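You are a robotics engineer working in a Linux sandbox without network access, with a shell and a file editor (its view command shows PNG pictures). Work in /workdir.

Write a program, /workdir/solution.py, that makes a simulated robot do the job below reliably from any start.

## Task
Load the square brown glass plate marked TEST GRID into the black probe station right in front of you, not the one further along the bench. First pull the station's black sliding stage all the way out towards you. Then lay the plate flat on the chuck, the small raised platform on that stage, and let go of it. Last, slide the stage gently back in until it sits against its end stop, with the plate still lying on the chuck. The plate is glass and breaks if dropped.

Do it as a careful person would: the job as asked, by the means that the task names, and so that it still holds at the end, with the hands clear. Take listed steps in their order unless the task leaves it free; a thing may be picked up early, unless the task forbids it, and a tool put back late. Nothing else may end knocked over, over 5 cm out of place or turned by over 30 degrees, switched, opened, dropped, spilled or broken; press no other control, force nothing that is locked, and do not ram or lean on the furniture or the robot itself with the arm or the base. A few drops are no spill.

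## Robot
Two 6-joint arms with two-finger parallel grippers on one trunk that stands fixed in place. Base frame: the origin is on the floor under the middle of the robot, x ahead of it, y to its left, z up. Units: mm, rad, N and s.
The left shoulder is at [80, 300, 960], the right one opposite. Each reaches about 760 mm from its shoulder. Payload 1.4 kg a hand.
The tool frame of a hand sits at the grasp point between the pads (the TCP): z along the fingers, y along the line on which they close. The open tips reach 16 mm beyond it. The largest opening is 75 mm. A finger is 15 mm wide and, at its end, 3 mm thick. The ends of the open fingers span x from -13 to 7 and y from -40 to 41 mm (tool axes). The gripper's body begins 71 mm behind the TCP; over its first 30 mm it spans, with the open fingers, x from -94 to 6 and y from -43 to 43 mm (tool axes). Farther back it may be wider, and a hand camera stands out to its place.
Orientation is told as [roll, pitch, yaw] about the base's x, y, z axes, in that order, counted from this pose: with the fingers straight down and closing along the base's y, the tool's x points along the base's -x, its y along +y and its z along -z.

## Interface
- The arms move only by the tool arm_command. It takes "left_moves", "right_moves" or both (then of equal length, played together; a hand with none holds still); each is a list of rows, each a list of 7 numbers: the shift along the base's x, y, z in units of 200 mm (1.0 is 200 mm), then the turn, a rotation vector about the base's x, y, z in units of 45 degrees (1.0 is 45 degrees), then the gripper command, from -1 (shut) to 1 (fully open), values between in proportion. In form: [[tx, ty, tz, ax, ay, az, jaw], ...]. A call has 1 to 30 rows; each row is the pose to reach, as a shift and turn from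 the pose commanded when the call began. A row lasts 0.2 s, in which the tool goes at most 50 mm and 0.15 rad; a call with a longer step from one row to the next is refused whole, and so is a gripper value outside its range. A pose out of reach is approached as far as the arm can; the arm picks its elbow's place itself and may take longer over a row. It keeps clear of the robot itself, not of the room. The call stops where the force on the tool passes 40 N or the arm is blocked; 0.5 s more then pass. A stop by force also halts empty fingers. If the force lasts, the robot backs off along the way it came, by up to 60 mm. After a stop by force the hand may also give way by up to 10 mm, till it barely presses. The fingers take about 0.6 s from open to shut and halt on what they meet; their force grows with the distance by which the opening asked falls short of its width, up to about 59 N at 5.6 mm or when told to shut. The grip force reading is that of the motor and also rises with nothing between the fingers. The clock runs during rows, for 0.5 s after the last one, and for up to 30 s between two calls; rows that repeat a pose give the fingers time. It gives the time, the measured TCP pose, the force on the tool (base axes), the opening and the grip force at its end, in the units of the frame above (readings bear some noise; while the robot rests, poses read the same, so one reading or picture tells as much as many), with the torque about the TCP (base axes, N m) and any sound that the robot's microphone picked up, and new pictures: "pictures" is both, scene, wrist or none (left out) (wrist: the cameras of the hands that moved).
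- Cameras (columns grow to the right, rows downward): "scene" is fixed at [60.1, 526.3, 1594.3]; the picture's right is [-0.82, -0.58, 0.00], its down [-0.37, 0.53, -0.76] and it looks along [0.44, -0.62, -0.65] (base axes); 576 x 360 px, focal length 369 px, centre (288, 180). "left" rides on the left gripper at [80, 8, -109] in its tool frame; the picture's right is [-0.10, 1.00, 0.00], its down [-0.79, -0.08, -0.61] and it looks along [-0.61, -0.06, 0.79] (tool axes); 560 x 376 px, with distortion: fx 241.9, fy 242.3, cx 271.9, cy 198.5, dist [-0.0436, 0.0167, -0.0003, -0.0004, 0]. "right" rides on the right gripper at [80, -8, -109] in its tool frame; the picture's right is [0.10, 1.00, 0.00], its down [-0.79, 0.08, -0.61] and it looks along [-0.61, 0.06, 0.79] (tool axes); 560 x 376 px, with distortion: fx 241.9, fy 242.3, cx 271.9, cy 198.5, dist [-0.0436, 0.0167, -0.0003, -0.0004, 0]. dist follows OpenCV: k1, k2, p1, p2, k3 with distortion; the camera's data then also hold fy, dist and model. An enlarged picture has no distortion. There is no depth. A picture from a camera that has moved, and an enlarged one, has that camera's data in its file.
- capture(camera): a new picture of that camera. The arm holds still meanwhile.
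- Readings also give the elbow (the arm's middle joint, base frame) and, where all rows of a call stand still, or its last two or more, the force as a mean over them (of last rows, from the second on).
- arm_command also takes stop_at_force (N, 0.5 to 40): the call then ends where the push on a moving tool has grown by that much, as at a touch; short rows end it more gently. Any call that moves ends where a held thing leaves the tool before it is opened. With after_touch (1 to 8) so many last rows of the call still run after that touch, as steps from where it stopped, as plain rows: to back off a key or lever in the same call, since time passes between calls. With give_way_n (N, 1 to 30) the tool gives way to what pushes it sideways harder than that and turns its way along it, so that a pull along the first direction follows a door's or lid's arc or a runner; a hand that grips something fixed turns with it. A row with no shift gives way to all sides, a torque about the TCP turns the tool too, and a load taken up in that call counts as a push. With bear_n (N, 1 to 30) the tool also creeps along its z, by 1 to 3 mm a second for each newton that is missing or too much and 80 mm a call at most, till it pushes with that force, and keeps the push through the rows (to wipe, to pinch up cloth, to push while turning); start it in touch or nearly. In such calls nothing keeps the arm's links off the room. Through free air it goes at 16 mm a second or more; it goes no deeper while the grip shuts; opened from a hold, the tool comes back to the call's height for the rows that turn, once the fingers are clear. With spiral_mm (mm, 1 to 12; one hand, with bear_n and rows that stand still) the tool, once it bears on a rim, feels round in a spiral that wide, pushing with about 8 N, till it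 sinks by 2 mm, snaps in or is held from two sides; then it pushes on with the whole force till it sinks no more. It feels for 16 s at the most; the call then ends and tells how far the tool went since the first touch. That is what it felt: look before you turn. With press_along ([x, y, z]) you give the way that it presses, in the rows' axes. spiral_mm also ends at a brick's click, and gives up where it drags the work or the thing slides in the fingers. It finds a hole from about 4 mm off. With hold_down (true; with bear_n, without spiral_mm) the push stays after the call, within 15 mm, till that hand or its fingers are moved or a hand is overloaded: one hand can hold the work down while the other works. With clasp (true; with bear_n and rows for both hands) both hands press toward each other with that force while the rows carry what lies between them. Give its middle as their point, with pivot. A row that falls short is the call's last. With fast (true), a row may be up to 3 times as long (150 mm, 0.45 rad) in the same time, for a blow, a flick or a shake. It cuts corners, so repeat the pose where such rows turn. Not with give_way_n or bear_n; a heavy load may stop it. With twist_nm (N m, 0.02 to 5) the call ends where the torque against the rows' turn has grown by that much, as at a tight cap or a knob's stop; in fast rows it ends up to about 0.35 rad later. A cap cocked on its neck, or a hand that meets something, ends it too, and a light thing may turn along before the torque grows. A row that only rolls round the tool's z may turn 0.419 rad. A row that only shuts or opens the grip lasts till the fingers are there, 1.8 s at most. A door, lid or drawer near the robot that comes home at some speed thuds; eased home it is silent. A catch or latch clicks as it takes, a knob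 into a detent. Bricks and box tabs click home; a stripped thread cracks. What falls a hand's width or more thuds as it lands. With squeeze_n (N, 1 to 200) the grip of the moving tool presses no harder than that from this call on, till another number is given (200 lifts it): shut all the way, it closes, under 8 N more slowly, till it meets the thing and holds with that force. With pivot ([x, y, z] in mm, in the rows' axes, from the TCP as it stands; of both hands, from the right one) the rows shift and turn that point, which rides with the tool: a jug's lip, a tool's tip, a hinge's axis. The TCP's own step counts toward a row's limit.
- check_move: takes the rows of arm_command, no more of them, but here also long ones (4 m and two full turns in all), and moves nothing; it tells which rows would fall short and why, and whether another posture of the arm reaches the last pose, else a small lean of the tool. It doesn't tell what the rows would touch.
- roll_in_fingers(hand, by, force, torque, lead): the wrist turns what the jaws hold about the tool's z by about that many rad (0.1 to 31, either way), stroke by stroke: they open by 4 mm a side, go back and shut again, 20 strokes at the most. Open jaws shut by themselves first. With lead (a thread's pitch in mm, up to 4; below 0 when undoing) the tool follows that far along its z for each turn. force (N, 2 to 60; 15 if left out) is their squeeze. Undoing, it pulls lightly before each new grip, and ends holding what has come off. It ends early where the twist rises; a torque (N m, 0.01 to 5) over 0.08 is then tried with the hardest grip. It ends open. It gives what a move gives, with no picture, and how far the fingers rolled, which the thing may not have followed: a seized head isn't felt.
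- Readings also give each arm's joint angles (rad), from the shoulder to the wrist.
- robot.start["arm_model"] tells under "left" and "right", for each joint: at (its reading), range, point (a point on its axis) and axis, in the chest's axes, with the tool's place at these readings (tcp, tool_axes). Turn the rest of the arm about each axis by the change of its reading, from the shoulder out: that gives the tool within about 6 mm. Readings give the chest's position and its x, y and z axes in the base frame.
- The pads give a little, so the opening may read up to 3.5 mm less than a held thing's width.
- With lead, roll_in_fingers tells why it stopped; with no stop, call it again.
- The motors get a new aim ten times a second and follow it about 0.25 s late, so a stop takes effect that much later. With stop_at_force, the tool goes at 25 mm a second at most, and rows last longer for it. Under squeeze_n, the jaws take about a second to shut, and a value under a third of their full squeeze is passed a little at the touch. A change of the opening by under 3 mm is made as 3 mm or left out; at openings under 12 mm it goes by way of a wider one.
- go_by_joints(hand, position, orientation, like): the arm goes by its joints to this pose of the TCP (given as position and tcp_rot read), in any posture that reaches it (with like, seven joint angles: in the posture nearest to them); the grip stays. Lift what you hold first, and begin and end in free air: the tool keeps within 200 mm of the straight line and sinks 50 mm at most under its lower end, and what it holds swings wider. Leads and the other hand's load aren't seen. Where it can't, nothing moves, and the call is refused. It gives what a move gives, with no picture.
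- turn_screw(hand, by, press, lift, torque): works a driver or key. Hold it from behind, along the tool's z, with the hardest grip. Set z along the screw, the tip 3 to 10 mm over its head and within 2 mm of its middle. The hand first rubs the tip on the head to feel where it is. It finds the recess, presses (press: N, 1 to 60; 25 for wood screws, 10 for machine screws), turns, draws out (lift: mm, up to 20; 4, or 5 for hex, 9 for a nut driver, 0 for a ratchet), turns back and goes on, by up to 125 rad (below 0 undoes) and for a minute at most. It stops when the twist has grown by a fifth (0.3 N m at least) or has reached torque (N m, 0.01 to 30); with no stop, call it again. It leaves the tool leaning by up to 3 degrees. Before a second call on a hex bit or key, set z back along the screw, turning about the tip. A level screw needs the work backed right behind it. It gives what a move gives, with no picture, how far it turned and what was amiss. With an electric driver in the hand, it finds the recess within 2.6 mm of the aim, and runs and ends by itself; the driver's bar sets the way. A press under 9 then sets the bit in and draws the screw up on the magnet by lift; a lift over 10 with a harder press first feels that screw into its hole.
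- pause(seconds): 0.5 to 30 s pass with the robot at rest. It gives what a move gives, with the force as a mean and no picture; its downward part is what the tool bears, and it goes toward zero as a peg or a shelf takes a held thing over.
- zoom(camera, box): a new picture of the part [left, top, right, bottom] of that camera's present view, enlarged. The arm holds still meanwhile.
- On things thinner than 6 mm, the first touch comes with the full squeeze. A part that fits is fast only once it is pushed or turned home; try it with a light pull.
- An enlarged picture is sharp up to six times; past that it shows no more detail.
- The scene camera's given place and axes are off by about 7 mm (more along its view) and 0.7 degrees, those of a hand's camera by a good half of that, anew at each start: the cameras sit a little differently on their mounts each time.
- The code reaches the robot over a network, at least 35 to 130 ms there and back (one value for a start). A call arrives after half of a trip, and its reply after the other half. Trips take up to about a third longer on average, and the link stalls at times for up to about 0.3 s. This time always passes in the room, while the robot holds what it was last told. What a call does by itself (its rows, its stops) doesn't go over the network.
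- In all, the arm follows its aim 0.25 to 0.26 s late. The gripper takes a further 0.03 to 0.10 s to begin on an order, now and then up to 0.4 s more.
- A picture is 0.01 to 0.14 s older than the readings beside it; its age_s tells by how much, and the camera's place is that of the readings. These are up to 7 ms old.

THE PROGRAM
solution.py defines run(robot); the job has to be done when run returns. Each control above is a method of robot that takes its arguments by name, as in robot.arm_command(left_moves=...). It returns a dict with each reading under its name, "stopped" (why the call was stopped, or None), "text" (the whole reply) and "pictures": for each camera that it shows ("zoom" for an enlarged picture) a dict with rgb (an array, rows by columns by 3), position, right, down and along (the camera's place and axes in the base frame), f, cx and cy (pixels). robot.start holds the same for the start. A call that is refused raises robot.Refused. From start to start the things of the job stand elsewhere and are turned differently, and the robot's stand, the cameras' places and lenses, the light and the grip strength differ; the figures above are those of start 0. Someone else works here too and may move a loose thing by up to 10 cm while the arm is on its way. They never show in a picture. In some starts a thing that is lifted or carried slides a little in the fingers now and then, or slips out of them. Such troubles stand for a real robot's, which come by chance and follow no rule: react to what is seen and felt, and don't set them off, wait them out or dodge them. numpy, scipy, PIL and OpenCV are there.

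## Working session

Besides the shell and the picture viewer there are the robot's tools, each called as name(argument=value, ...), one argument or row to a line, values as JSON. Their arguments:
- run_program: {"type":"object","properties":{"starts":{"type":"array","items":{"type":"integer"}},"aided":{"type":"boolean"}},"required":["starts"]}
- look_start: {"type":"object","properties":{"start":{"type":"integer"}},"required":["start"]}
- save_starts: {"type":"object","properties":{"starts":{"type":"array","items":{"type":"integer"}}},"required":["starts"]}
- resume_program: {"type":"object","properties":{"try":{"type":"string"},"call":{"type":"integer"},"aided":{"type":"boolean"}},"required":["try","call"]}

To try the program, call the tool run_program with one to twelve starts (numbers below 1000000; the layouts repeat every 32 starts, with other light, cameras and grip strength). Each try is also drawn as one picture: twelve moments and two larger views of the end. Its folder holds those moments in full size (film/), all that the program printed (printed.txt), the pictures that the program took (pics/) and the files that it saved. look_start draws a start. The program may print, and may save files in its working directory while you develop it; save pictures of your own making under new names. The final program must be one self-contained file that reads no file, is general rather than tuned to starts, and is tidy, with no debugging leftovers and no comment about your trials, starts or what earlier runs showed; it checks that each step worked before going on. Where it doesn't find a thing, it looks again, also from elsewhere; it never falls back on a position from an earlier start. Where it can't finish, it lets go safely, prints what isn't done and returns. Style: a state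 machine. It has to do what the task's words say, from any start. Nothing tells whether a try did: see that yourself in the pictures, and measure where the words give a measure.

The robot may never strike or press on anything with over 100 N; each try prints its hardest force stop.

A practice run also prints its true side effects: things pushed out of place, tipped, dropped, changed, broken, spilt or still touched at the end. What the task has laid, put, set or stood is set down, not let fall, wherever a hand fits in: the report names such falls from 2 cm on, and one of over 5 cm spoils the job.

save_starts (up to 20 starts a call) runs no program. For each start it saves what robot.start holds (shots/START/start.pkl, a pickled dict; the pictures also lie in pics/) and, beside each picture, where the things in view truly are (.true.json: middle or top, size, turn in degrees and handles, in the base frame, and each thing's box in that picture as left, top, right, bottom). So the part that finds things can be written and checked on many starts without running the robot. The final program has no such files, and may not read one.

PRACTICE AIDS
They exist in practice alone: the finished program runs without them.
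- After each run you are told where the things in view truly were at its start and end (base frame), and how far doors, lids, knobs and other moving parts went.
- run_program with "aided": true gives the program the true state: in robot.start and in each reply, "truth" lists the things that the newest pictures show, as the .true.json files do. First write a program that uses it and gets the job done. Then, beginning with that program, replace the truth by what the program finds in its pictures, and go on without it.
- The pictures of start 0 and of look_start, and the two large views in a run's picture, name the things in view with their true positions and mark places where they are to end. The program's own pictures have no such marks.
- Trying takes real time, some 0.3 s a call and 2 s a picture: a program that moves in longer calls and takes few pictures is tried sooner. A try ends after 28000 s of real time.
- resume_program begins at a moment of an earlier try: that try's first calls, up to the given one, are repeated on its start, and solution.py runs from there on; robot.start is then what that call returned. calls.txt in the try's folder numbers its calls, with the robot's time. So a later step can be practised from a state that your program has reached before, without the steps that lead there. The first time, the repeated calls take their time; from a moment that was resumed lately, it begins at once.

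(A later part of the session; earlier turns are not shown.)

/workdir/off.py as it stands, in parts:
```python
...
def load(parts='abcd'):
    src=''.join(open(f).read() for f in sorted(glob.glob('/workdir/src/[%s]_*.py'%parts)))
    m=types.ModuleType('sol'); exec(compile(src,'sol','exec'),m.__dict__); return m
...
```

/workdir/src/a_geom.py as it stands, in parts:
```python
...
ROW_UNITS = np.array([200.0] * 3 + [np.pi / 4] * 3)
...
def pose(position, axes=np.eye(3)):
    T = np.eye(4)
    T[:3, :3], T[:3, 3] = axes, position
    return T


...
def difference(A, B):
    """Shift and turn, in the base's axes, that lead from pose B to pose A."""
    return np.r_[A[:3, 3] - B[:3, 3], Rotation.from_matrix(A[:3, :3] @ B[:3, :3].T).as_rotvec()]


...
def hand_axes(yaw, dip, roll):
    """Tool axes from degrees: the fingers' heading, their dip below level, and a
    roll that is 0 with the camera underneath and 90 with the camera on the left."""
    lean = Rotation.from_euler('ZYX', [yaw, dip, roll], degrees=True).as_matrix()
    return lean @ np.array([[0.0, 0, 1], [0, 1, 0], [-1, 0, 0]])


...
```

```bash
cd /workdir; cat src/b_vision.py; grep -n "take_plate" -A14 runs/019_start20/notes.txt | head -70 | cut -c1-260
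```

```text
# ------------------------------------------------------------------ vision

class View:
    """A picture, with the pose that the robot gave for it and the corrected one."""

    def __init__(self, picture, source):
        self.source = source
        self.joints = source.joints()
        u, _, vt = np.linalg.svd(np.array([picture[k] for k in ('right', 'down', 'along')], float).T)
        self.given = pose(picture['position'], u @ vt)
        self.rgb = np.asarray(picture['rgb'])
        self.gray = self.rgb.astype(np.float32).mean(2)
        self.focal = np.array([picture['f'], picture.get('fy', picture['f'])])
        self.centre = np.array([picture['cx'], picture['cy']]) - 0.5
        self.radial = np.array(picture['dist'][:2]) if 'dist' in picture else np.zeros(2)

    @property
    def pose(self):
        return self.source.camera_pose(self, self.source.errors)

    def stretch(self, x):
        r2 = np.minimum((x * x).sum(-1, keepdims=True), 4)
        return 1 + self.radial[0] * r2 + self.radial[1] * r2 * r2

    def pixels(self, in_camera):
        x = in_camera[..., :2] / np.maximum(in_camera[..., 2:], 1e-3)
        return x * self.stretch(x) * self.focal + self.centre

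    def slopes(self, pixels):
        bent = x = (pixels - self.centre) / self.focal
        for _ in range(8):
            x = bent / self.stretch(x)
        return x

    def project(self, points):
        return self.pixels(relative(self.pose, points))

    def read(self, pixels, image=None):
        """Brightness at a 2-D array of pixels; not a number outside the picture."""
        u = np.clip(pixels, -9, 9999).astype(np.float32)
        return cv2.remap(self.gray if image is None else image, u[..., 0], u[..., 1],
                         cv2.INTER_LINEAR, borderValue=np.nan)

    def sample(self, points, blur=0.0):
        image = cv2.GaussianBlur(self.gray, (0, 0), blur) if blur else None
        return self.read(self.project(points), image)


def level_grid(centre, half, step):
    x, y = np.meshgrid(*(centre[k] + np.arange(-half[k], half[k], step) for k in (0, 1)))
    return np.dstack([x, y, np.full_like(x, centre[2])])


def best_peaks(score, apart, count):
    score, found = score.copy(), []
    for _ in range(count):
        row, col = np.unravel_index(np.argmax(score), score.shape)
        found.append((row, col, score[row, col]))
        score[max(row - apart, 0):row + apart + 1, max(col - apart, 0):col + apart + 1] = -np.inf
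    return found


def plate_candidates(view, centre, half):
    """Places on the bench that look like a brown square with a lighter disc in it.
    Several sizes are tried, since a camera that is off misjudges the distance."""
    step, reach = 4.0, 28
    grid = level_grid(centre, np.add(half, reach * step), step)
    red, _, blue = np.moveaxis(cv2.GaussianBlur(view.rgb.astype(np.float32), (0, 0), 1.0), 2, 0)
    layers = [view.sample(grid, blur=1.0), view.read(view.project(grid), (red - blue) / (red + blue + 30))]
    if not np.isfinite(layers[0]).any():
        return []
    gray, warmth = [np.where(np.isfinite(layer), layer, np.nanmedian(layer)) for layer in layers]
    warmth = np.minimum(warmth, np.median(warmth) + 0.2)
    offsets = flat(np.dstack(np.meshgrid(*[np.arange(-reach, reach + 1) * step] * 2)))
    score = -1.0
    for size, yaw in product((0.7, 0.84, 1.0, 1.2), np.radians(np.arange(0, 90, 15))):
        square = abs(offsets @ turn(UP * yaw)).max(2) < size * PLATE_SIDE / 2
        radius = np.linalg.norm(offsets, axis=2) / size
        brown, near = square & (radius > 5 * GRID_PITCH), np.float32(radius < PLATE_REACH + 4)
        matches = [cv2.matchTemplate(np.float32(image), np.float32(model), cv2.TM_CCOEFF_NORMED, mask=near)
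                   for image, model in ((gray, 1 - 0.45 * square - 0.35 * brown), (warmth, brown + 0.3 * square))]
        score = np.maximum(score, np.nan_to_num(matches, posinf=0, neginf=0).clip(-1, 1).min(0))
    return [grid[row + reach, col + reach] for row, col, value in best_peaks(score, 15, 3) if value > 0.3]


def cell_holes(top, step):
    """Dark spots with a bright ring round them, in a view from above."""
    known = np.isfinite(top)
    image = cv2.GaussianBlur(np.where(known, top, 0).astype(np.float32), (0, 0), 0.45 / step)
    ring = np.inf
    for angle in np.arange(20) * np.pi / 10:
        move = np.c_[np.eye(2), heading(angle)[:2] * 2.8 / step]
        ring = np.minimum(ring, cv2.warpAffine(image, move, image.shape[::-1]))
    score = (ring - image) / (ring + 15) * known
    near = cv2.getStructuringElement(cv2.MORPH_ELLIPSE, (int(12.5 / step) | 1,) * 2)
    peak = (score == cv2.dilate(score, near)) & (score > 0.06)
    return np.argwhere(peak)[np.argsort(-score[peak])[:400], ::-1].astype(float)


def grow_lattice(points, tree, seed, pitch):
    """The points that form a square lattice with the seed: {(i, j): index}."""
    distance, index = tree.query(points[seed], 5)
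    arms = points[index[1:]] - points[seed]
    area = arms[0, 0] * arms[:, 1] - arms[0, 1] * arms[:, 0]
    found = {}
    if not 0.6 * pitch < distance[1] < 1.4 * pitch or area.max() < 0.5 * pitch ** 2:
        return found
    warp = np.vstack([np.c_[arms[0], arms[np.argmax(area / distance[1:] ** 2)], points[seed]], UP])
    for reach in (1, 2, 3, 5, 7, 9):
        cells = np.mgrid[-reach:reach + 1, -reach:reach + 1].reshape(2, -1).T.astype(float)
        miss, index = tree.query(cv2.perspectiveTransform(cells[None], warp)[0])
        cells, index = cells[miss < 0.2 * pitch], index[miss < 0.2 * pitch]
        if len(cells) < 6:
            break
        found = dict(zip(map(tuple, cells.astype(int)), index))
        if reach < 3:
            warp[:2] = np.linalg.lstsq(np.c_[cells, np.ones(len(cells))], points[index], rcond=None)[0].T
        else:
            warp = cv2.findHomography(cells, points[index])[0]
            if warp is None:
                break
    return found


def find_grid(points, pitch):
    """Pairs the points with cells of the printed grid: (places on the grid, indices) or None."""
    if len(points) < 30:
        return None
    tree = cKDTree(points)
    crowded = np.argsort([-len(n) for n in tree.query_ball_point(points, 2.6 * pitch)])
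    lattice = max((grow_lattice(points, tree, seed, pitch) for seed in crowded[:40:3]), key=len)
    votes = sorted((sum((i - a, j - b) in GRID_CELLS for i, j in lattice), a, b)
                   for a in range(-9, 1) for b in range(-9, 1))
    count, a, b = votes[-1]
    if count < 30 or count - votes[-2][0] < 2:
        return None
    inside = [(i, j) for i, j in lattice if (i - a, j - b) in GRID_CELLS]
    return (np.array(inside) - [a + 4.5, b + 4.5]) * GRID_PITCH, [lattice[cell] for cell in inside]


def sharpen_cells(view, grid_pose, cells):
    """Pixels of the cells' middles, and how well each one looks like a cell."""
    patch = np.mgrid[-4.5:4.6:0.5, -4.5:4.6:0.5].reshape(2, -1).T

    def square(shift, half):
        return np.prod(erf(patch - shift + half) - erf(patch - shift - half), axis=1) / 4

    def cell(shift):
        return square(shift, 3.5) - square(shift, 1.6)

    basis = np.column_stack([cell(0)] + [(cell(d) - cell(-d)) / 0.1 for d in 0.05 * np.eye(2)]
                            + [np.ones(len(patch))])
    for _ in range(3):
        seen = np.nan_to_num(view.read(view.pixels(carry(grid_pose, flat(cells[:, None] + patch)))))
        parts = seen @ np.linalg.pinv(basis).T
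        cells = cells + np.clip(parts[:, 1:3] / np.maximum(parts[:, :1], 3), -1, 1)
    likeness = parts[:, 0] * basis[:, 0].std() / np.maximum(seen.std(1), 1e-3)
    return view.pixels(carry(grid_pose, flat(cells))), likeness


def fit_grid_pose(view, cells, pixels, start):
    def misfit(step):
        return (view.pixels(carry(stepped(start, step), flat(cells))) - pixels).ravel()

    fit = least_squares(misfit, np.zeros(6), loss='soft_l1', f_scale=0.3, x_scale=[1] * 3 + [0.01] * 3)
    return stepped(start, fit.x), np.median(abs(fit.fun))


def plate_in_camera(view, near, yaw=None):
    """Pose of the plate in the camera's frame, or None. The grid gives it up to a quarter
    turn; the rest is settled by the yaw, where that is roughly known, or else by the text."""
    step, eye = 0.4, view.pose[:3, 3]
    for farther in (1.0, 1.22, 0.82, 1.5):
        grid = level_grid(eye + (near - eye) * farther, (130, 130), step)
        holes = cell_holes(view.sample(grid), step)
        match = find_grid(holes, GRID_PITCH / step)
        if match is not None:
            break
    else:
        return None
    cols, rows = holes[match[1]].astype(int).T
    pixels = view.project(grid[rows, cols])
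    _, spin, shift = cv2.solvePnP(flat(match[0]), view.slopes(pixels), np.eye(3), None,
                                  flags=cv2.SOLVEPNP_IPPE)
    if not np.isfinite([spin, shift]).all():
        return None
    found, _ = fit_grid_pose(view, match[0], pixels, pose(shift.ravel(), turn(spin)))
    cells = (np.array(sorted(GRID_CELLS)) - 4.5) * GRID_PITCH
    for _ in range(2):
        pixels, likeness = sharpen_cells(view, found, cells)
        good = likeness > 0.7
        if good.sum() < 35:
            return None
        found, misfit = fit_grid_pose(view, cells[good], pixels[good], found)
    if misfit > 0.4:
        return None
    sides = [found @ level_pose([0, 0, 0], k * np.pi / 2) for k in range(4)]
    if yaw is None:
        strip = flat(np.dstack(np.meshgrid(np.arange(-36, 36, 0.7), np.arange(-62, -54, 1.0))))
        texts = [view.read(view.pixels(carry(side, strip))) for side in sides]
        votes = [np.nan_to_num(abs(text - cv2.blur(text, (9, 1)))).mean() for text in texts]
        if max(votes) < 2 * np.median(votes):
            return None
    else:
        votes = [(view.pose @ side)[:3, 0] @ heading(yaw) for side in sides]
    return sides[int(np.argmax(votes))] @ pose(-flat(GRID_SHIFT))


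def chuck_candidates(view, centre, half):
    """Places at the chuck's height that look like a light disc of its size."""
    step = 2.5
    grid = level_grid(centre, np.add(half, 70), step)
    top = np.log(np.nan_to_num(view.sample(grid, blur=0.6), nan=30) + 20)
    model = np.hypot(*np.mgrid[-26:27, -26:27]) * step < CHUCK_RADIUS
    score = cv2.matchTemplate(top.astype(np.float32), model.astype(np.float32), cv2.TM_CCOEFF_NORMED)
    return [grid[row + 26, col + 26] for row, col, value in best_peaks(score, 16, 3) if value > 0.3]


def chuck_marks(yaw):
    """Points on the rings and on the cross that are cut into the chuck."""
    rings = [r * heading(a) for r in CHUCK_RINGS for a in np.arange(0, 2 * np.pi, 1 / r)]
    cross = [r * heading(yaw + k * np.pi / 2) for k in range(4) for r in np.arange(1, CHUCK_RINGS[-1])]
    return np.array(rings + cross)


def chuck_pose(view, near):
    """Pose of the chuck from its rings and cross, or None."""
    eye, to_camera = view.pose[:3, 3], np.linalg.inv(view.pose)
    scale = view.focal[0] / np.linalg.norm(near - eye)
    smooth = cv2.GaussianBlur(view.gray, (0, 0), 0.7)
    ground = cv2.medianBlur(smooth.round().astype(np.uint8), int(1.5 * scale + 3) | 1)
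    lines = np.minimum(abs(smooth - ground) / (ground + np.float32(30)), 0.08)
    radius = np.hypot(*np.mgrid[-64:65, -64:65]) * 0.75
    model = sum(np.exp(-0.5 * (radius - r) ** 2) for r in CHUCK_RINGS).astype(np.float32)
    found = []
    for farther in np.arange(0.88, 1.13, 0.02):
        grid = level_grid(eye + (near - eye) * farther, (85, 85), 0.75)
        top = np.nan_to_num(view.read(view.project(grid), lines))
        (row, col, value), = best_peaks(cv2.matchTemplate(top, model, cv2.TM_CCOEFF), 1, 1)
        found.append((value, grid[row + 64, col + 64]))
    middle = max(found, key=lambda item: item[0])[1]
    lines = cv2.GaussianBlur(lines, (0, 0), 0.8)

    def strength(points):
        return np.nan_to_num(view.read(view.pixels(carry(to_camera, points))[None], lines))[0]

    yaw = max(np.radians(np.arange(-40, 41, 2)), key=lambda a: strength(middle + chuck_marks(a)).sum())
    marks, across = chuck_marks(0.0), heading(yaw_of(middle - eye) + np.pi / 2)

    def placed(p):
        position = middle + flat(p[:2]) + (middle - eye) * p[2] / 50
        return pose(position, turn(across * p[4] / 150) @ turn(UP * (yaw + p[3] / 30)))

    simplex = np.vstack([np.zeros(5), 0.7 * np.eye(5)])
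    fit = minimize(lambda p: -strength(carry(placed(p), marks)).mean(), simplex[0], method='Nelder-Mead',
                   options=dict(initial_simplex=simplex, xatol=0.01, fatol=1e-6))
    chuck = placed(fit.x)
    plain = np.median(strength(carry(chuck, 1.16 * marks @ turn(UP * 0.5))))
    shown = np.mean(strength(carry(chuck, marks)) > 1.6 * plain + 0.003)
    return levelled(chuck) if shown > 0.55 and tilt_of(chuck) < 0.03 else None


def bench_edge(view, beyond, about):
    """A frame on the bench's edge, x pointing onto the bench, or None. It is sought
    in front of a point on the bench's top, at yaws near the given one."""
    depths = np.arange(-300.0, -10)
    strip = flat(np.dstack(np.meshgrid(depths, np.arange(-150.0, 151, 6))))
    found = []
    for yaw in about + np.radians(np.arange(-8, 8.1, 0.5)):
        top = view.sample(carry(level_pose(beyond, yaw), strip))
        score = np.nan_to_num(top[:, 4:] - top[:, :-4]).mean(0) / np.percentile(np.nan_to_num(top, nan=40), 97)
        peak = np.flatnonzero(score >= 0.97 * score.max())
        found.append((score.max(), yaw, np.median(depths[2:-2][peak])))
    score, yaw, depth = max(found)
    return level_pose(beyond + depth * heading(yaw), yaw) if score > 0.25 else None


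156:  ! take_plate Trouble('the left hand was stopped: left hand out of reach, approached as far as the arm can')
157-    . r 1 t149 [ 370.6 -341.5 1035.7] lag [ 0.5 -0.2  2.4] [-0.3 -0.3 -0.1] F [-0.5  2.3  0.1] gap 75.0 0.1 
158-    . r 3 t150 [ 370.6 -341.6 1035.8] lag [ 0.5 -0.1  2.3] [-0.3 -0.3 -0.1] F [-2.   3.4 -0.8] gap 75.0 0.0 
159-    . r 16 t154 [ 332.4 -519.4 1078. ] lag [-2.3 -0.5  1.7] [-0.9 -0.5  0.6] F [ 1.8 -2.7  2.3] gap 75.0 0.1 
160-    . l 1 t155 [ 376.9 -215.1  902.4] lag [ 0.2 -0.1  1.3] [ 0.2  0.5 -0. ] F [0.2 1.  0. ] gap 45.0 0.0 
161-    . l 3 t156 [ 377.2 -215.   902.2] lag [-0.1 -0.2  1.5] [ 0.2  0.4 -0. ] F [-1.   4.   1.7] gap 45.0 0.1 
162-    . l 14 t159 [ 344.3  199.1 1122.5] lag [-4.4  1.   7.4] [ 0.3  0.2 -0.3] F [-0.5 -1.2 -3.3] gap 45.0 0.1 
163-== done recover t159 out 190.0 
164-    . r 9 t162 [ 397.2 -303.2 1090.2] lag [2.8 3.  0. ] [0.4 1.  0.3] F [-3.3  0.1 -3.1] gap 75.0 0.0 
165-  plate right v44 [ 501.8 -248.7  899.8] yaw -61.7 tilt [ 0.1 -0.2] 
166-  capture right v45
167-  edge [ 464.8 -248.9  897.8] yaw 0.4 tilt [0. 0.]
168-== done find_edge t162 out 190.0 
169-    . r 22 t167 [ 368.8 -342.3 1038.6] lag [1.3 2.1 1.2] [ 1.1 -0.8 -0.7] F [ 2.2 -2.3  1.7] gap 75.0 0.0 
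170-  plate right v46 [ 500.5 -249.   898.9] yaw -62.2 tilt [0.1 0.3] 
--
175:  ! take_plate Trouble('the left hand was stopped: left hand out of reach, approached as far as the arm can')
176-    . r 1 t174 [ 366.3 -342.7 1038.9] lag [2.3 0.3 1.3] [ 0.2 -0.5 -0.2] F [-1.1  4.2 -3.3] gap 75.0 0.1 
177-    . r 3 t175 [ 366.3 -342.7 1039. ] lag [2.3 0.3 1.2] [ 0.2 -0.5 -0.2] F [-0.9  2.5 -2.8] gap 75.0 0.0 
178-    . r 16 t179 [ 328.4 -521.3 1078.9] lag [1.5 1.2 1. ] [ 0.  -0.1 -0.1] F [1.4 0.1 0. ] gap 75.0 0.1 
179-    . l 1 t180 [ 375.7 -213.9  903.5] lag [-0.4  0.1  1.9] [ 0. -0. -0.] F [-1.1  2.4  1.3] gap 45.0 0.0 
180-    . l 3 t181 [ 375.8 -213.9  903.4] lag [-0.5  0.1  2. ] [ 0. -0. -0.] F [-1.6  1.8  0.7] gap 45.0 0.0 
181-    . l 14 t184 [ 341.4  198.5 1124.1] lag [-1.4  1.5  5.8] [-0.3  0.1  0.2] F [-1.4 -1.2 -4.4] gap 45.0 0.0 
182-== done recover t184 out 190.0 
183-    . r 8 t186 [ 398.5 -302.1 1092.8] lag [ 1.4  2.  -2.5] [0.3 1.1 0.3] F [-4.4  1.1 -4.3] gap 75.0 0.0 
184-  plate right v48 [ 501.7 -249.   899.9] yaw -61.8 tilt [ 0.1 -0.2] 
185-  capture right v49
186-  edge [ 464.7 -249.3  897.9] yaw 0.4 tilt [0. 0.]
187-== done find_edge t186 out 190.0 
188-    . r 22 t192 [ 370.9 -341.4 1040.2] lag [-0.7  1.3 -0.1] [ 0.9 -0.8 -0.1] F [ 1.7 -2.1  1.9] gap 75.0 0.1 
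189-  plate right v50 [ 500.5 -249.   899.2] yaw -62.2 tilt [0.1 0.2] 
--
194:  ! take_plate Trouble('the left hand was stopped: left hand out of reach, approached as far as the arm can')
195-    . r 1 t199 [ 369.6 -341.  1040.7] lag [ 1.2 -0.5  1.1] [ 0.1 -0.6 -0.2] F [-0.3  2.  -2.1] gap 75.0 0.0 
196-    . r 3 t200 [ 369.6 -341.  1040.8] lag [ 1.2 -0.5  1.1] [ 0.1 -0.6 -0.2] F [-1.1  1.4 -2.4] gap 75.0 0.0 
197-    . r 16 t204 [ 331.2 -520.  1079.5] lag [-1.2  0.1  0.4] [-0.1  0.2  0.2] F [ 3.8 -3.   4. ] gap 75.0 0.0 
198-    . l 1 t204 [ 379.7 -212.5  902.7] lag [-0.6 -0.4  2. ] [ 0. -0. -0.] F [-0.7  1.6  1. ] gap 45.0 0.0 
199-    . l 3 t206 [ 379.7 -212.5  902.6] lag [-0.6 -0.4  2.1] [ 0. -0. -0.] F [-0.8  1.9  1.5] gap 45.0 0.0 
200-    . l 14 t209 [ 341.1  194.5 1121.1] lag [-1.1  5.5  8.9] [-0.2 -0.  -0. ] F [-0.8 -0.5 -4.3] gap 45.0 0.1 
201-== done recover t209 out 190.0 
202-    . r 9 t211 [ 397.  -300.7 1091.2] lag [ 3.   0.6 -0.9] [0.5 1.  0.2] F [ 0.9 -0.4 -0.2] gap 75.0 0.0 
203-  plate right v52 [ 501.9 -248.7  899.8] yaw -61.7 tilt [ 0.1 -0.2] 
204-  capture right v53
205-  edge [ 464.9 -248.9  897.8] yaw 0.4 tilt [0. 0.]
206-== done find_edge t211 out 190.0 
207-    . r 22 t217 [ 370.1 -341.8 1040.1] lag [ 0.   1.7 -0.3] [ 1.1 -1.  -0.7] F [ 2.1 -3.1  1.9] gap 75.0 0.0 
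208-  plate right v54 [ 500.6 -248.8  899. ] yaw -62.2 tilt [0.1 0.2] 
--
213:  ! take_plate Trouble('the left hand was stopped: left hand out of reach, approached as far as the arm can')
214-    . r 1 t224 [ 368.6 -340.9 1042.2] lag [ 1.5 -1.  -0.4] [ 0.2 -0.3 -0.4] F [-1.7  1.7 -1.1] gap 75.0 0.2 
215-    . r 3 t225 [ 368.7 -340.9 1042.3] lag [ 1.4 -1.  -0.5] [ 0.2 -0.3 -0.4] F [-0.8  1.2 -1.3] gap 75.0 0.1 
216-    . r 16 t228 [ 329.5 -519.7 1079. ] lag [ 0.5 -0.3  1. ] [ 0.1 -0.  -0. ] F [ 0.4  0.9 -0.2] gap 75.0 0.1 
217-    . l 1 t229 [ 381.6 -214.2  903.1] lag [0.3 0.2 1.9] [0. 0. 0.] F [-2.1  4.6  2.1] gap 45.0 0.0 
218-    . l 3 t230 [ 381.6 -214.2  903.1] lag [0.3 0.2 1.9] [0. 0. 0.] F [-0.9  3.3  1.5] gap 45.0 0.0 
219-  ! play Trouble('the left hand was stopped: left hand out of reach, approached as far as the arm can')
220-  ! give_up Trouble('the left hand was stopped: left hand out of reach, approached as far as the arm can')
221-errors left [ 1.5 -0.6 -4.4] [-0.2 -0.2 -0.2 -0.9  0.5 -0.1  0.6  1.6 -0.8]
222-errors right [ 3.9 -5.2 -7. ] [ 0.1  0.2  0.1  1.2 -0.3  0.6 -4.1  1.7  0.4]
223-errors scene [-12.2   1.9 -17.1] [-0.6 -1.  -0.5]
```

```bash
cd /workdir; sed -n 146,157p runs/019_start20/notes.txt | cut -c1-250; cat > solution.py <<'EOF'
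import numpy as np
def run(robot):
    s = robot.start
    print({k: v for k, v in s.items() if k not in ('pictures', 'arm_model', 'text')})
    def chk(name, row):
        try:
            r = robot.check_move(left_moves=[row])
            print(name, '->', r['text'][:400].replace('\n', ' | '))
        except Exception as e:
            print(name, 'refused', e)
    j = 2*44/75-1
    chk('zero', [0,0,0,0,0,0,j])
    for name, d in (('+x5',(5,0,0)),('+x20',(20,0,0)),('+x50',(48,-15,0)),('-x20',(-20,0,0)),('+y20',(0,20,0)),('-y20',(0,-20,0)),('+z10',(0,0,10)),('-z10',(0,0,-10))):
        chk(name, [v/200 for v in d]+[0,0,0,j])
    for name, d in (('zero',(0,0,0)),('+x5',(5,-1.5,0)),('+z3',(0,0,3)),('+x20',(20,-6,0)),('-x20',(-20,6,0)),('+z20',(0,0,20))):
        r = robot.arm_command(left_moves=[[v/200 for v in d]+[0,0,0,j]])
        print('MOVE', name, '->', r['text'][:900].replace('\n', ' | '))
        print([k for k in r])
EOF
```

```text
  plate right v40 [ 502.1 -250.3  900.2] yaw -61.9 tilt [ 0.1 -0.3] 
  capture right v41
  edge [ 464.1 -250.5  898.2] yaw 0.4 tilt [0. 0.]
== done find_edge t137 out 190.0 
    . r 22 t142 [ 371.4 -341.7 1036.4] lag [-1.3  1.7  3.4] [-0.  -0.6 -0.2] F [ 3.6 -2.6  2.2] gap 75.0 0.1 
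  plate right v42 [ 500.5 -248.9  899.1] yaw -62.2 tilt [0.1 0.3] 
    . l 10 t145 [ 331.4 -125.9 1020.1] lag [-1.5 -4.  -0. ] [ 0.3 -0.1 -0.9] F [-2.6  7.1 -1.9] gap 45.0 0.1 
  plate left v43 [ 498.9 -251.6  897.5] yaw -62.1 tilt [ 0.2 -0.1] 
    . l 8 t148 [ 375.  -216.5  902.4] lag [ 2.8  2.  -4.8] [ 0.2 -0.5  0.3] F [-3.   6.   2.7] gap 45.0 0.0 
  ! play Trouble('the left hand was stopped: left hand out of reach, approached as far as the arm can')
  ! take_plate Trouble('the left hand was stopped: left hand out of reach, approached as far as the arm can')
    . r 1 t149 [ 370.6 -341.5 1035.7] lag [ 0.5 -0.2  2.4] [-0.3 -0.3 -0.1] F [-0.5  2.3  0.1] gap 75.0 0.1 
```

resume_program(
  try="019_start20",
  call=122,
)

```text
start 20: the program ran to its end; ended at 153 s after 15 calls; force stops 0; side effects: none; picture: runs/021_start20/film.png
truly, at the start (base frame, mm): probe station 2 stage middle [759.0, 90.0, 1009.0], slid to 0.0 (shut 0.0, open 190.0); photomask middle [517.0, -317.0, 901.0], turned -27.0 degrees; probe station 2 chuck top [760.0, 90.0, 1105.0], turned -90.0 degrees; breakdown tester lead middle [511.0, 267.0, 918.0]; ohmmeter lead middle [528.0, 298.0, 981.0]; probe station 2 vacuum switch middle [557.0, 215.0, 977.0], turned to -0.0 degrees (shut 0.0, open 50.0); breakdown tester range knob middle [563.0, 400.0, 947.0], turned to 0.0 degrees (shut 0.0, open 180.0); breakdown tester run button middle [570.0, 448.0, 952.0], slid to -0.0 (shut 0.0, open 4.0); ohmmeter range knob middle [568.0, 400.0, 1047.0], turned to 0.0 degrees (shut 0.0, open 180.0); ohmmeter run button middle [575.0, 448.0, 1052.0], slid to -0.0 (shut 0.0, open 4.0); breakdown tester middle [710.0, 460.0, 950.0], turned -90.0 degrees; probe station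 2 ring light switch middle [557.0, -37.0, 977.0], turned to -0.0 degrees (shut 0.0, open 50.0); ohmmeter middle [715.0, 460.0, 1050.0], turned -90.0 degrees
truly, at the end (base frame, mm): probe station 2 stage middle [569.0, 90.0, 1009.0], slid to 190.0 (shut 0.0, open 190.0); photomask middle [486.0, -254.0, 901.0], turned -62.0 degrees; probe station 2 chuck top [570.0, 90.0, 1105.0], turned -90.0 degrees; probe station 2 ring light switch middle [557.0, -37.0, 977.0], turned to -0.0 degrees (shut 0.0, open 50.0); computer monitor middle [770.0, -415.0, 1133.0], turned -90.0 degrees; computer mouse middle [570.0, -690.0, 919.0], turned -10.0 degrees
truly, parts that move: probe station 2 stage slides from 0 (shut) to 190 (open) mm: 0 at the start, 0 to 190 on the way, 190 at the end; probe station 2 vacuum switch turns from 0 (shut) to 50 (open) degrees: -0 at the start, -0 to -0 on the way, -0 at the end; breakdown tester range knob turns from 0 (shut) to 180 (open) degrees: 0 at the start, 0 to 0 on the way, 0 at the end; breakdown tester run button slides from 0 (shut) to 4 (open) mm: -0 at the start, -0 to -0 on the way, -0 at the end; ohmmeter range knob turns from 0 (shut) to 180 (open) degrees: 0 at the start, 0 to 0 on the way, 0 at the end; ohmmeter run button slides from 0 (shut) to 4 (open) mm: -0 at the start, -0 to -0 on the way, -0 at the end; probe station 2 ring light switch turns from 0 (shut) to 50 (open) degrees: -0 at the start, -0 to -0 on the way, -0 at the end; probe station 2 probe lift lever turns from 0 (shut) to 36 (open) degrees: 36 at the start, 36 to 36 on the way, 36 at the end
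s z of", 'chest position', 'chest axes', 'pictures']
MOVE -x20 -> time_s: 151.9 | left_position: [378.3, -224.8, 896.6] | left_tcp_rot: [1.566, -0.023, -1.911] | left_ft_force: [3.1, -7.1, -3.5] | left_torque: [0.05, 0.05, -0.05] | left_finger_gap: 45.0 | left_finger_force: 0.1 | left_joint angles: [1.292, 1.178, 0.0, 1.33, -0.93, 2.52, -1.541] | left_elbow: [132.9, 45.9, 1061.0] | right_position: [363.2, -339.9, 1038.5] | right_tcp_rot: [0.646, 0.631, -1.611] | right_ft_force: [1.2, -1.1, 1.4] | right_torque: [-0.04, 0.04, 0.0] | right_finger_gap: 75.0 | right_finger_force: 0.0 | right_joint angles: [-0.646, -0.176, 0.0, 2.11, 0.869, 0.752, 1.332] | right_elbow: [39.1, -284.1, 1219.9] | left joints allow a turn about the tool's z of: [0.0, -3.491] | chest position: [0.0, -0.1, 960.0] | chest axes: [[1.0, 0.0, 0.0], [0.0, 1.0, 0.0], [0.0, 0.0, 1.0]]
['stopped', 'text', 'time_s', 'left_position', 'left_tcp_rot', 'left_ft_force', 'left_torque', 'left_finger_gap', 'left_finger_force', 'left_joint angles', 'left_elbow', 'right_position', 'right_tcp_rot', 'right_ft_force', 'right_torque', 'right_finger_gap', 'right_finger_force', 'right_joint angles', 'right_elbow', "left joints allow a turn about the tool's z of", 'chest position', 'chest axes', 'pictures']
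MOVE +z20 -> time_s: 152.7 | left_position: [376.6, -226.6, 918.7] | left_tcp_rot: [1.576, -0.037, -1.917] | left_ft_force: [2.2, -4.4, -3.0] | left_torque: [-0.05, 0.02, -0.01] | left_finger_gap: 45.0 | left_finger_force: 0.1 | left_joint angles: [1.295, 1.129, 0.0, 1.34, -0.909, 2.52, -1.541] | left_elbow: [130.9, 51.0, 1073.0] | right_position: [363.2, -339.9, 1038.5] | right_tcp_rot: [0.646, 0.631, -1.611] | right_ft_force: [1.6, -1.1, 0.6] | right_torque: [-0.04, 0.07, 0.02] | right_finger_gap: 75.0 | right_finger_force: 0.1 | right_joint angles: [-0.646, -0.176, 0.0, 2.11, 0.869, 0.752, 1.332] | right_elbow: [39.1, -284.1, 1219.9] | left joints allow a turn about the tool's z of: [0.524, -3.491] | chest position: [0.0, -0.1, 960.0] | chest axes: [[1.0, 0.0, 0.0], [0.0, 1.0, 0.0], [0.0, 0.0, 1.0]]
['stopped', 'text', 'time_s', 'left_position', 'left_tcp_rot', 'left_ft_force', 'left_torque', 'left_finger_gap', 'left_finger_force', 'left_joint angles', 'left_elbow', 'right_position', 'right_tcp_rot', 'right_ft_force', 'right_torque', 'right_finger_gap', 'right_finger_force', 'right_joint angles', 'right_elbow', "left joints allow a turn about the tool's z of", 'chest position', 'chest axes', 'pictures']
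```

```bash
cd /workdir; cut -c1-700 runs/021_start20/printed.txt | grep -v "^\['stopped"; python3 - <<'EOF'
import pickle,numpy as np
l=pickle.load(open('runs/019_start20/log.pkl','rb'))
m=l['start']['arm_model']['left']
for k,v in m.items(): print(k,v)
EOF
```

```text
{'stopped': None, 'time_s': 147.6, 'left_position': [366.5, -226.1, 907.5], 'left_tcp_rot': [1.574, -0.035, -1.916], 'left_ft_force': [-2.3, 6.3, 3.6], 'left_torque': [0.09, 0.04, 0.05], 'left_finger_gap': 45.0, 'left_finger_force': 0.2, 'left_joint angles': [1.312, 1.145, 0.0, 1.356, -0.935, 2.538, -1.541], 'left_elbow': [127.0, 47.9, 1068.9], 'right_position': [363.3, -339.9, 1038.6], 'right_tcp_rot': [0.646, 0.631, -1.611], 'right_ft_force': [2.5, -1.5, 1.1], 'right_torque': [-0.07, 0.06, -0.01], 'right_finger_gap': 75.0, 'right_finger_force': 0.0, 'right_joint angles': [-0.646, -0.176, 0.0, 2.108, 0.869, 0.752, 1.332], 'right_elbow': [39.1, -284.1, 1219.9], "left joints allow a turn abou
zero -> every row is in reach
+x5 -> every row is in reach
+x20 -> every row is in reach
+x50 -> every row is in reach
-x20 -> left hand would fall short: row 1 (row 1: the arm would meet the robot's body; short by 18.0 mm and 0.0 rad; no clear posture reaches the last pose from here; it does with the tool turned by [0.087, 0.244, -0.017] rad about the base axes)
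+y20 -> every row is in reach
-y20 -> every row is in reach
+z10 -> every row is in reach
-z10 -> left hand would fall short: row 1 (row 1: the arm would meet the robot's body; short by 10.0 mm and 0.0 rad; no clear posture reaches the last pose from here; it does with the tool turned by [0.087, 0.244, -0.017] rad about the base axes)
MOVE zero -> time_s: 148.8 | left_position: [367.0, -225.8, 907.5] | left_tcp_rot: [1.574, -0.035, -1.914] | left_ft_force: [-2.0, 4.3, 2.1] | left_mean force: [-1.64, 4.67, 2.37] | left_torque: [0.05, 0.04, -0.01] | left_finger_gap: 45.0 | left_finger_force: 0.1 | left_joint angles: [1.311, 1.145, 0.0, 1.356, -0.937, 2.539, -1.541] | left_elbow: [127.0, 47.9, 1068.9] | right_position: [363.3, -339.9, 1038.6] | right_tcp_rot: [0.646, 0.631, -1.611] | right_ft_force: [1.2, -1.0, 0.9] | right_mean force: [1.75, -1.57, 1.04] | right_torque: [-0.05, 0.05, -0.01] | right_finger_gap: 75.0 | right_finger_force: 0.0 | right_joint angles: [-0.646, -0.176, 0.0, 2.108, 0.869, 0.752, 1.332] | right_elbo
MOVE +x5 -> time_s: 149.6 | left_position: [372.5, -225.5, 907.4] | left_tcp_rot: [1.578, -0.038, -1.909] | left_ft_force: [-2.0, 5.5, 2.6] | left_torque: [0.0, 0.04, 0.04] | left_finger_gap: 45.0 | left_finger_force: 0.1 | left_joint angles: [1.302, 1.155, 0.0, 1.342, -0.937, 2.534, -1.541] | left_elbow: [130.0, 48.0, 1067.0] | right_position: [363.3, -339.9, 1038.6] | right_tcp_rot: [0.646, 0.631, -1.611] | right_ft_force: [1.8, -1.7, 1.1] | right_torque: [-0.05, 0.05, -0.01] | right_finger_gap: 75.0 | right_finger_force: 0.1 | right_joint angles: [-0.646, -0.176, 0.0, 2.108, 0.869, 0.752, 1.332] | right_elbow: [39.1, -284.1, 1219.9] | left joints allow a turn about the tool's z of: [0.0, 
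MOVE +z3 -> time_s: 150.4 | left_position: [372.7, -225.7, 908.1] | left_tcp_rot: [1.58, -0.04, -1.909] | left_ft_force: [-0.8, 1.2, 0.0] | left_torque: [-0.03, 0.04, 0.04] | left_finger_gap: 45.0 | left_finger_force: 0.0 | left_joint angles: [1.302, 1.155, 0.0, 1.339, -0.937, 2.534, -1.541] | left_elbow: [130.0, 48.0, 1067.0] | right_position: [363.3, -339.9, 1038.6] | right_tcp_rot: [0.646, 0.631, -1.611] | right_ft_force: [2.0, -1.1, 1.9] | right_torque: [-0.06, 0.05, -0.01] | right_finger_gap: 75.0 | right_finger_force: 0.0 | right_joint angles: [-0.646, -0.176, 0.0, 2.11, 0.869, 0.752, 1.332] | right_elbow: [39.1, -284.1, 1219.9] | left joints allow a turn about the tool's z of: [0.0, -
MOVE +x20 -> time_s: 151.1 | left_position: [393.1, -231.3, 912.9] | left_tcp_rot: [1.588, -0.051, -1.909] | left_ft_force: [-1.9, 4.6, 1.8] | left_torque: [-0.09, -0.01, 0.06] | left_finger_gap: 45.0 | left_finger_force: 0.1 | left_joint angles: [1.269, 1.187, 0.0, 1.257, -0.901, 2.501, -1.543] | left_elbow: [139.1, 47.2, 1058.9] | right_position: [363.2, -339.9, 1038.6] | right_tcp_rot: [0.646, 0.631, -1.611] | right_ft_force: [1.6, -2.0, 0.5] | right_torque: [-0.03, 0.06, 0.01] | right_finger_gap: 75.0 | right_finger_force: 0.0 | right_joint angles: [-0.646, -0.176, 0.0, 2.11, 0.869, 0.752, 1.332] | right_elbow: [39.1, -284.1, 1219.9] | left joints allow a turn about the tool's z of: [0.5
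MOVE -x20 -> time_s: 151.9 | left_position: [378.3, -224.8, 896.6] | left_tcp_rot: [1.566, -0.023, -1.911] | left_ft_force: [3.1, -7.1, -3.5] | left_torque: [0.05, 0.05, -0.05] | left_finger_gap: 45.0 | left_finger_force: 0.1 | left_joint angles: [1.292, 1.178, 0.0, 1.33, -0.93, 2.52, -1.541] | left_elbow: [132.9, 45.9, 1061.0] | right_position: [363.2, -339.9, 1038.5] | right_tcp_rot: [0.646, 0.631, -1.611] | right_ft_force: [1.2, -1.1, 1.4] | right_torque: [-0.04, 0.04, 0.0] | right_finger_gap: 75.0 | right_finger_force: 0.0 | right_joint angles: [-0.646, -0.176, 0.0, 2.11, 0.869, 0.752, 1.332] | right_elbow: [39.1, -284.1, 1219.9] | left joints allow a turn about the tool's z of: [0.0, -3
MOVE +z20 -> time_s: 152.7 | left_position: [376.6, -226.6, 918.7] | left_tcp_rot: [1.576, -0.037, -1.917] | left_ft_force: [2.2, -4.4, -3.0] | left_torque: [-0.05, 0.02, -0.01] | left_finger_gap: 45.0 | left_finger_force: 0.1 | left_joint angles: [1.295, 1.129, 0.0, 1.34, -0.909, 2.52, -1.541] | left_elbow: [130.9, 51.0, 1073.0] | right_position: [363.2, -339.9, 1038.5] | right_tcp_rot: [0.646, 0.631, -1.611] | right_ft_force: [1.6, -1.1, 0.6] | right_torque: [-0.04, 0.07, 0.02] | right_finger_gap: 75.0 | right_finger_force: 0.1 | right_joint angles: [-0.646, -0.176, 0.0, 2.11, 0.869, 0.752, 1.332] | right_elbow: [39.1, -284.1, 1219.9] | left joints allow a turn about the tool's z of: [0.52
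at [0.00471, 0.46391, 0.0, 1.62874, 1.04318, 1.57865, -0.00559]
range [[-2.58309, 3.01942], [-1.53589, 2.05949], [0.0, 0.0], [0.03491, 3.05433], [-1.53589, 1.53589], [0.03491, 3.10669], [-2.05949, 2.05949]]
point [[60.0, 300.0, -40.9], [80.0, 299.9, 0.0], [80.0, 299.9, 0.0], [198.1, 299.3, 236.1], [440.4, 298.2, 165.9], [480.4, 298.0, 92.2], [441.1, 298.5, 56.6]]
axis [[0.0, 0.0, -1.0], [0.0047, 1.0, 0.0], [0.0, 0.0, 0.0], [0.0047, 1.0, 0.0], [0.0047, 1.0, 0.0], [1.0, -0.0047, 0.0057], [-0.0057, -0.0078, 1.0]]
slides [False, False, False, False, False, False, False]
tcp [397.8, 300.0, -74.6]
tool_axes [[-0.9999, 0.0103, -0.0057], [0.0103, 0.9999, 0.0078], [0.0057, 0.0078, -1.0]]
```

```bash
cd /workdir; cat src/a_geom.py > solution.py; cat >> solution.py <<'EOF'
import re, pickle
def run(robot):
    s = robot.start
    here = pose(s['left_position'], Rotation.from_euler('xyz', s['left_tcp_rot']).as_matrix() @ np.diag([-1.0, 1, -1]))
    j = 2*44/75-1
    out = []
    def row(T):
        return [float(v) for v in difference(T, here) / ROW_UNITS] + [j]
    for y, yaw, z, dip in ([(y, yaw, 903, 0) for y in (-260, -220, -180, -140) for yaw in (-5, -20, -35, -50)]
                           + [(-220, -20, z, 0) for z in (885, 895, 910, 915, 920, 930, 945)]
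                           + [(-220, -20, 903, d) for d in (-3, 2, 4, 6)]):
        A = hand_axes(yaw, dip, 90)
        r = robot.check_move(left_moves=[row(pose([430, y, z], A)), row(pose([280, y, z], A))])
        m = re.findall(r'short by ([\d.]+) mm', r['text'])
        out.append((y, yaw, z, dip, r['text']))
        print(y, yaw, z, dip, 'min x', [280 + float(v) for v in m], r['text'][:110])
    pickle.dump(out, open('probe.pkl', 'wb'))
EOF
```

```text
(no output)
```

resume_program(
  try="019_start20",
  call=122,
)

```text
start 20: the program ran to its end; ended at 149 s after 27 calls; force stops 0; side effects: none; picture: runs/022_start20/film.png
truly, at the start (base frame, mm): probe station 2 stage middle [759.0, 90.0, 1009.0], slid to 0.0 (shut 0.0, open 190.0); photomask middle [517.0, -317.0, 901.0], turned -27.0 degrees; probe station 2 chuck top [760.0, 90.0, 1105.0], turned -90.0 degrees; breakdown tester lead middle [511.0, 267.0, 918.0]; ohmmeter lead middle [528.0, 298.0, 981.0]; probe station 2 vacuum switch middle [557.0, 215.0, 977.0], turned to -0.0 degrees (shut 0.0, open 50.0); breakdown tester range knob middle [563.0, 400.0, 947.0], turned to 0.0 degrees (shut 0.0, open 180.0); breakdown tester run button middle [570.0, 448.0, 952.0], slid to -0.0 (shut 0.0, open 4.0); ohmmeter range knob middle [568.0, 400.0, 1047.0], turned to 0.0 degrees (shut 0.0, open 180.0); ohmmeter run button middle [575.0, 448.0, 1052.0], slid to -0.0 (shut 0.0, open 4.0); breakdown tester middle [710.0, 460.0, 950.0], turned -90.0 degrees; probe station 2 ring light switch middle [557.0, -37.0, 977.0], turned to -0.0 degrees (shut 0.0, open 50.0); ohmmeter middle [715.0, 460.0, 1050.0], turned -90.0 degrees
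truly, at the end (base frame, mm): probe station 2 stage middle [569.0, 90.0, 1009.0], slid to 190.0 (shut 0.0, open 190.0); photomask middle [486.0, -254.0, 901.0], turned -62.0 degrees; probe station 2 chuck top [570.0, 90.0, 1105.0], turned -90.0 degrees; probe station 2 ring light switch middle [557.0, -37.0, 977.0], turned to -0.0 degrees (shut 0.0, open 50.0); computer monitor middle [770.0, -415.0, 1133.0], turned -90.0 degrees; computer mouse middle [570.0, -690.0, 919.0], turned -10.0 degrees; lab stool middle [570.0, -80.0, 333.0], turned -110.0 degrees
truly, parts that move: probe station 2 stage slides from 0 (shut) to 190 (open) mm: 0 at the start, 0 to 190 on the way, 190 at the end; probe station 2 vacuum switch turns from 0 (shut) to 50 (open) degrees: -0 at the start, -0 to -0 on the way, -0 at the end; breakdown tester range knob turns from 0 (shut) to 180 (open) degrees: 0 at the start, 0 to 0 on the way, 0 at the end; breakdown tester run button slides from 0 (shut) to 4 (open) mm: -0 at the start, -0 to -0 on the way, -0 at the end; ohmmeter range knob turns from 0 (shut) to 180 (open) degrees: 0 at the start, 0 to 0 on the way, 0 at the end; ohmmeter run button slides from 0 (shut) to 4 (open) mm: -0 at the start, -0 to -0 on the way, -0 at the end; probe station 2 ring light switch turns from 0 (shut) to 50 (open) degrees: -0 at the start, -0 to -0 on the way, -0 at the end
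min x [381.0] left hand would fall short: row 2 (row 2: the arm would meet the robot's body; short by 101.0 mm and 0.0 rad; 
-220 -35 903 0 min x [373.0] left hand would fall short: row 2 (row 2: the arm would meet the robot's body; short by 93.0 mm and 0.0 rad; n
-220 -50 903 0 min x [358.0] left hand would fall short: row 2 (row 2: the arm would meet the robot's body; short by 78.0 mm and 0.0 rad; n
-180 -5 903 0 min x [379.0] left hand would fall short: row 2 (row 2: the arm would meet the robot's body; short by 99.0 mm and 0.0 rad; n
-180 -20 903 0 min x [383.0] left hand would fall short: row 2 (row 2: the arm would meet the robot's body; short by 103.0 mm and 0.0 rad; 
-180 -35 903 0 min x [376.0] left hand would fall short: row 2 (row 2: the arm would meet the robot's body; short by 96.0 mm and 0.0 rad; n
-180 -50 903 0 min x [360.0] left hand would fall short: row 2 (row 2: the arm would meet the robot's body; short by 80.0 mm and 0.0 rad; n
-140 -5 903 0 min x [381.0] left hand would fall short: row 2 (row 2: the arm would meet the robot's body; short by 101.0 mm and 0.0 rad; 
-140 -20 903 0 min x [385.0] left hand would fall short: row 2 (row 2: the arm would meet the robot's body; short by 105.0 mm and 0.0 rad; 
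-140 -35 903 0 min x [379.0] left hand would fall short: row 2 (row 2: the arm would meet the robot's body; short by 99.0 mm and 0.0 rad; n
-140 -50 903 0 min x [365.0] left hand would fall short: row 2 (row 2: the arm would meet the robot's body; short by 85.0 mm and 0.0 rad; n
-220 -20 885 0 min x [398.0] left hand would fall short: row 2 (row 2: the arm would meet the robot's body; short by 118.0 mm and 0.0 rad; 
-220 -20 895 0 min x [390.0] left hand would fall short: row 2 (row 2: the arm would meet the robot's body; short by 110.0 mm and 0.0 rad; 
-220 -20 910 0 min x [362.0] left hand would fall short: row 2 (row 2: the arm would meet the robot's body; short by 82.0 mm and 0.0 rad; n
-220 -20 915 0 min x [] every row is in reach
-220 -20 920 0 min x [] every row is in reach
-220 -20 930 0 min x [] every row is in reach
-220 -20 945 0 min x [] every row is in reach
-220 -20 903 -3 min x [396.0] left hand would fall short: row 2 (row 2: the arm would meet the robot's body; short by 116.0 mm and 0.0 rad; 
-220 -20 903 2 min x [289.0] left hand would fall short: row 2 (row 2: the arm would meet the robot's body; short by 9.0 mm and 0.0 rad; no
-220 -20 903 4 min x [] every row is in reach
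-220 -20 903 6 min x [] every row is in reach
```

```bash
cd /workdir; cut -c1-60 runs/022_start20/printed.txt; grep -h "take_plate" -B6 runs/01[78]_start*/notes.txt | grep "\. l" | cut -c1-120 | head -30
```

```text
-260 -5 903 0 min x [292.0] left hand would fall short: row 
-260 -20 903 0 min x [379.0] left hand would fall short: row
-260 -35 903 0 min x [371.0] left hand would fall short: row
-260 -50 903 0 min x [355.0] left hand would fall short: row
-220 -5 903 0 min x [378.0] left hand would fall short: row 
-220 -20 903 0 min x [381.0] left hand would fall short: row
-220 -35 903 0 min x [373.0] left hand would fall short: row
-220 -50 903 0 min x [358.0] left hand would fall short: row
-180 -5 903 0 min x [379.0] left hand would fall short: row 
-180 -20 903 0 min x [383.0] left hand would fall short: row
-180 -35 903 0 min x [376.0] left hand would fall short: row
-180 -50 903 0 min x [360.0] left hand would fall short: row
-140 -5 903 0 min x [381.0] left hand would fall short: row 
-140 -20 903 0 min x [385.0] left hand would fall short: row
-140 -35 903 0 min x [379.0] left hand would fall short: row
-140 -50 903 0 min x [365.0] left hand would fall short: row
-220 -20 885 0 min x [398.0] left hand would fall short: row
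-220 -20 895 0 min x [390.0] left hand would fall short: row
-220 -20 910 0 min x [362.0] left hand would fall short: row
-220 -20 915 0 min x [] every row is in reach
-220 -20 920 0 min x [] every row is in reach
-220 -20 930 0 min x [] every row is in reach
-220 -20 945 0 min x [] every row is in reach
-220 -20 903 -3 min x [396.0] left hand would fall short: ro
-220 -20 903 2 min x [289.0] left hand would fall short: row
-220 -20 903 4 min x [] every row is in reach
-220 -20 903 6 min x [] every row is in reach
    . l 4 t184 [ 455.2 -191.6  909.8] lag [ 2.2 -2.  -7.9] [ 0.7  0.2 -0.1] F [-3.3  4.2  2.9] gap 44.8 0.0 
    . l 1 t185 [ 460.  -193.   906.3] lag [ 1.7 -1.5 -7.2] [ 0.8  0.2 -0.2] F [-4.5  8.2  3.9] gap 44.8 0.0 
    . l 3 t186 [ 460.1 -193.4  905.5] lag [ 1.5 -0.9 -6.4] [ 0.5  0.  -0.2] F [-1.5  2.8  1.5] gap 1.7 53.0 
    . l 1 t152 [ 474.8 -219.   897. ] lag [1.2 2.4 4.1] [-0.1  0.1  0.3] F [ 2.4 -3.5 -2.4] gap 45.4 0.0 
    . l 1 t153 [ 473.6 -217.7  895.3] lag [1.6 1.4 9.8] [-0.9 -0.3  0.3] F [ 2.2 -6.5 -3. ] gap 45.4 0.0 
    . l 1 t154 [ 472.9 -217.6  897. ] lag [ 2.6  0.2 13.7] [-1.4 -0.6  0.2] F [ 3.  -4.6 -2.6] gap 45.4 0.0 
    . l 3 t156 [ 474.4 -217.6  905. ] lag [ 1.3 -0.   5.6] [-0.2  0.2  0.2] F [ 1.8 -4.5  0. ] gap 1.6 50.3 
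    . l 4 t114 [ 464.7 -216.6  904.8] lag [ 3.1 -0.6 -6.5] [0.8 0.3 0.1] F [-6.3 10.5  4.6] gap 44.8 0.2 
    . l 1 t115 [ 466.9 -219.2  902.4] lag [ 3.9  0.3 -6.1] [0.9 0.5 0.1] F [-4.6  7.4  3.1] gap 44.8 0.0 
    . l 3 t117 [ 468.5 -219.6  904.7] lag [ 2.4  0.7 -8.4] [ 0.9  0.5 -0. ] F [-3.4  4.1  2.4] gap 1.8 51.0 
    . l 1 t123 [ 463.4 -247.4  899.1] lag [1.2 0.6 3.8] [-0.3 -0.3  0. ] F [ 2.5 -9.2 -2.6] gap 44.8 0.0 
    . l 1 t124 [ 463.5 -247.6  902.1] lag [1.3 0.  6.9] [-0.7 -0.4 -0. ] F [ 1.6 -3.3 -3.4] gap 44.8 0.2 
    . l 1 t125 [ 463.8 -248.   904.1] lag [ 1.1 -0.2  7.9] [-0.9 -0.2 -0.2] F [-3.1  8.4  1.1] gap 44.8 0.0 
    . l 3 t126 [ 463.8 -248.2  904.3] lag [1.1 0.  7.7] [-0.9 -0.2 -0. ] F [-0.2  2.6  0. ] gap 1.5 52.1 
    . l 4 t133 [ 457.1 -212.9  909.9] lag [ 1.5 -1.8 -6.8] [ 0.7  0.3 -0.2] F [-4.5  9.3  4.5] gap 44.9 0.1 
    . l 1 t134 [ 458.7 -214.4  906.1] lag [ 1.7 -1.6 -6.4] [ 0.6  0.4 -0.2] F [-3.   6.4  3.7] gap 44.9 0.1 
    . l 3 t136 [ 459.  -215.3  906.2] lag [ 1.5 -0.7 -6.5] [ 0.8  0.4 -0.2] F [-0.5  1.5  1.5] gap 1.7 52.9 
    . l 4 t185 [ 456.3 -201.5  905.2] lag [ 2.3 -1.2 -6.4] [ 0.8  0.4 -0.2] F [-3.8  7.7  3.7] gap 44.9 0.1 
    . l 1 t186 [ 461.3 -202.6  903.1] lag [ 2.1 -2.  -5.5] [ 0.6  0.2 -0.3] F [-3.1  5.1  2.1] gap 44.9 0.0 
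    . l 3 t188 [ 461.9 -204.4  902.9] lag [ 1.5 -0.3 -5.4] [0.6 0.2 0.1] F [-2.4  3.2  1.6] gap 1.7 54.9 
```

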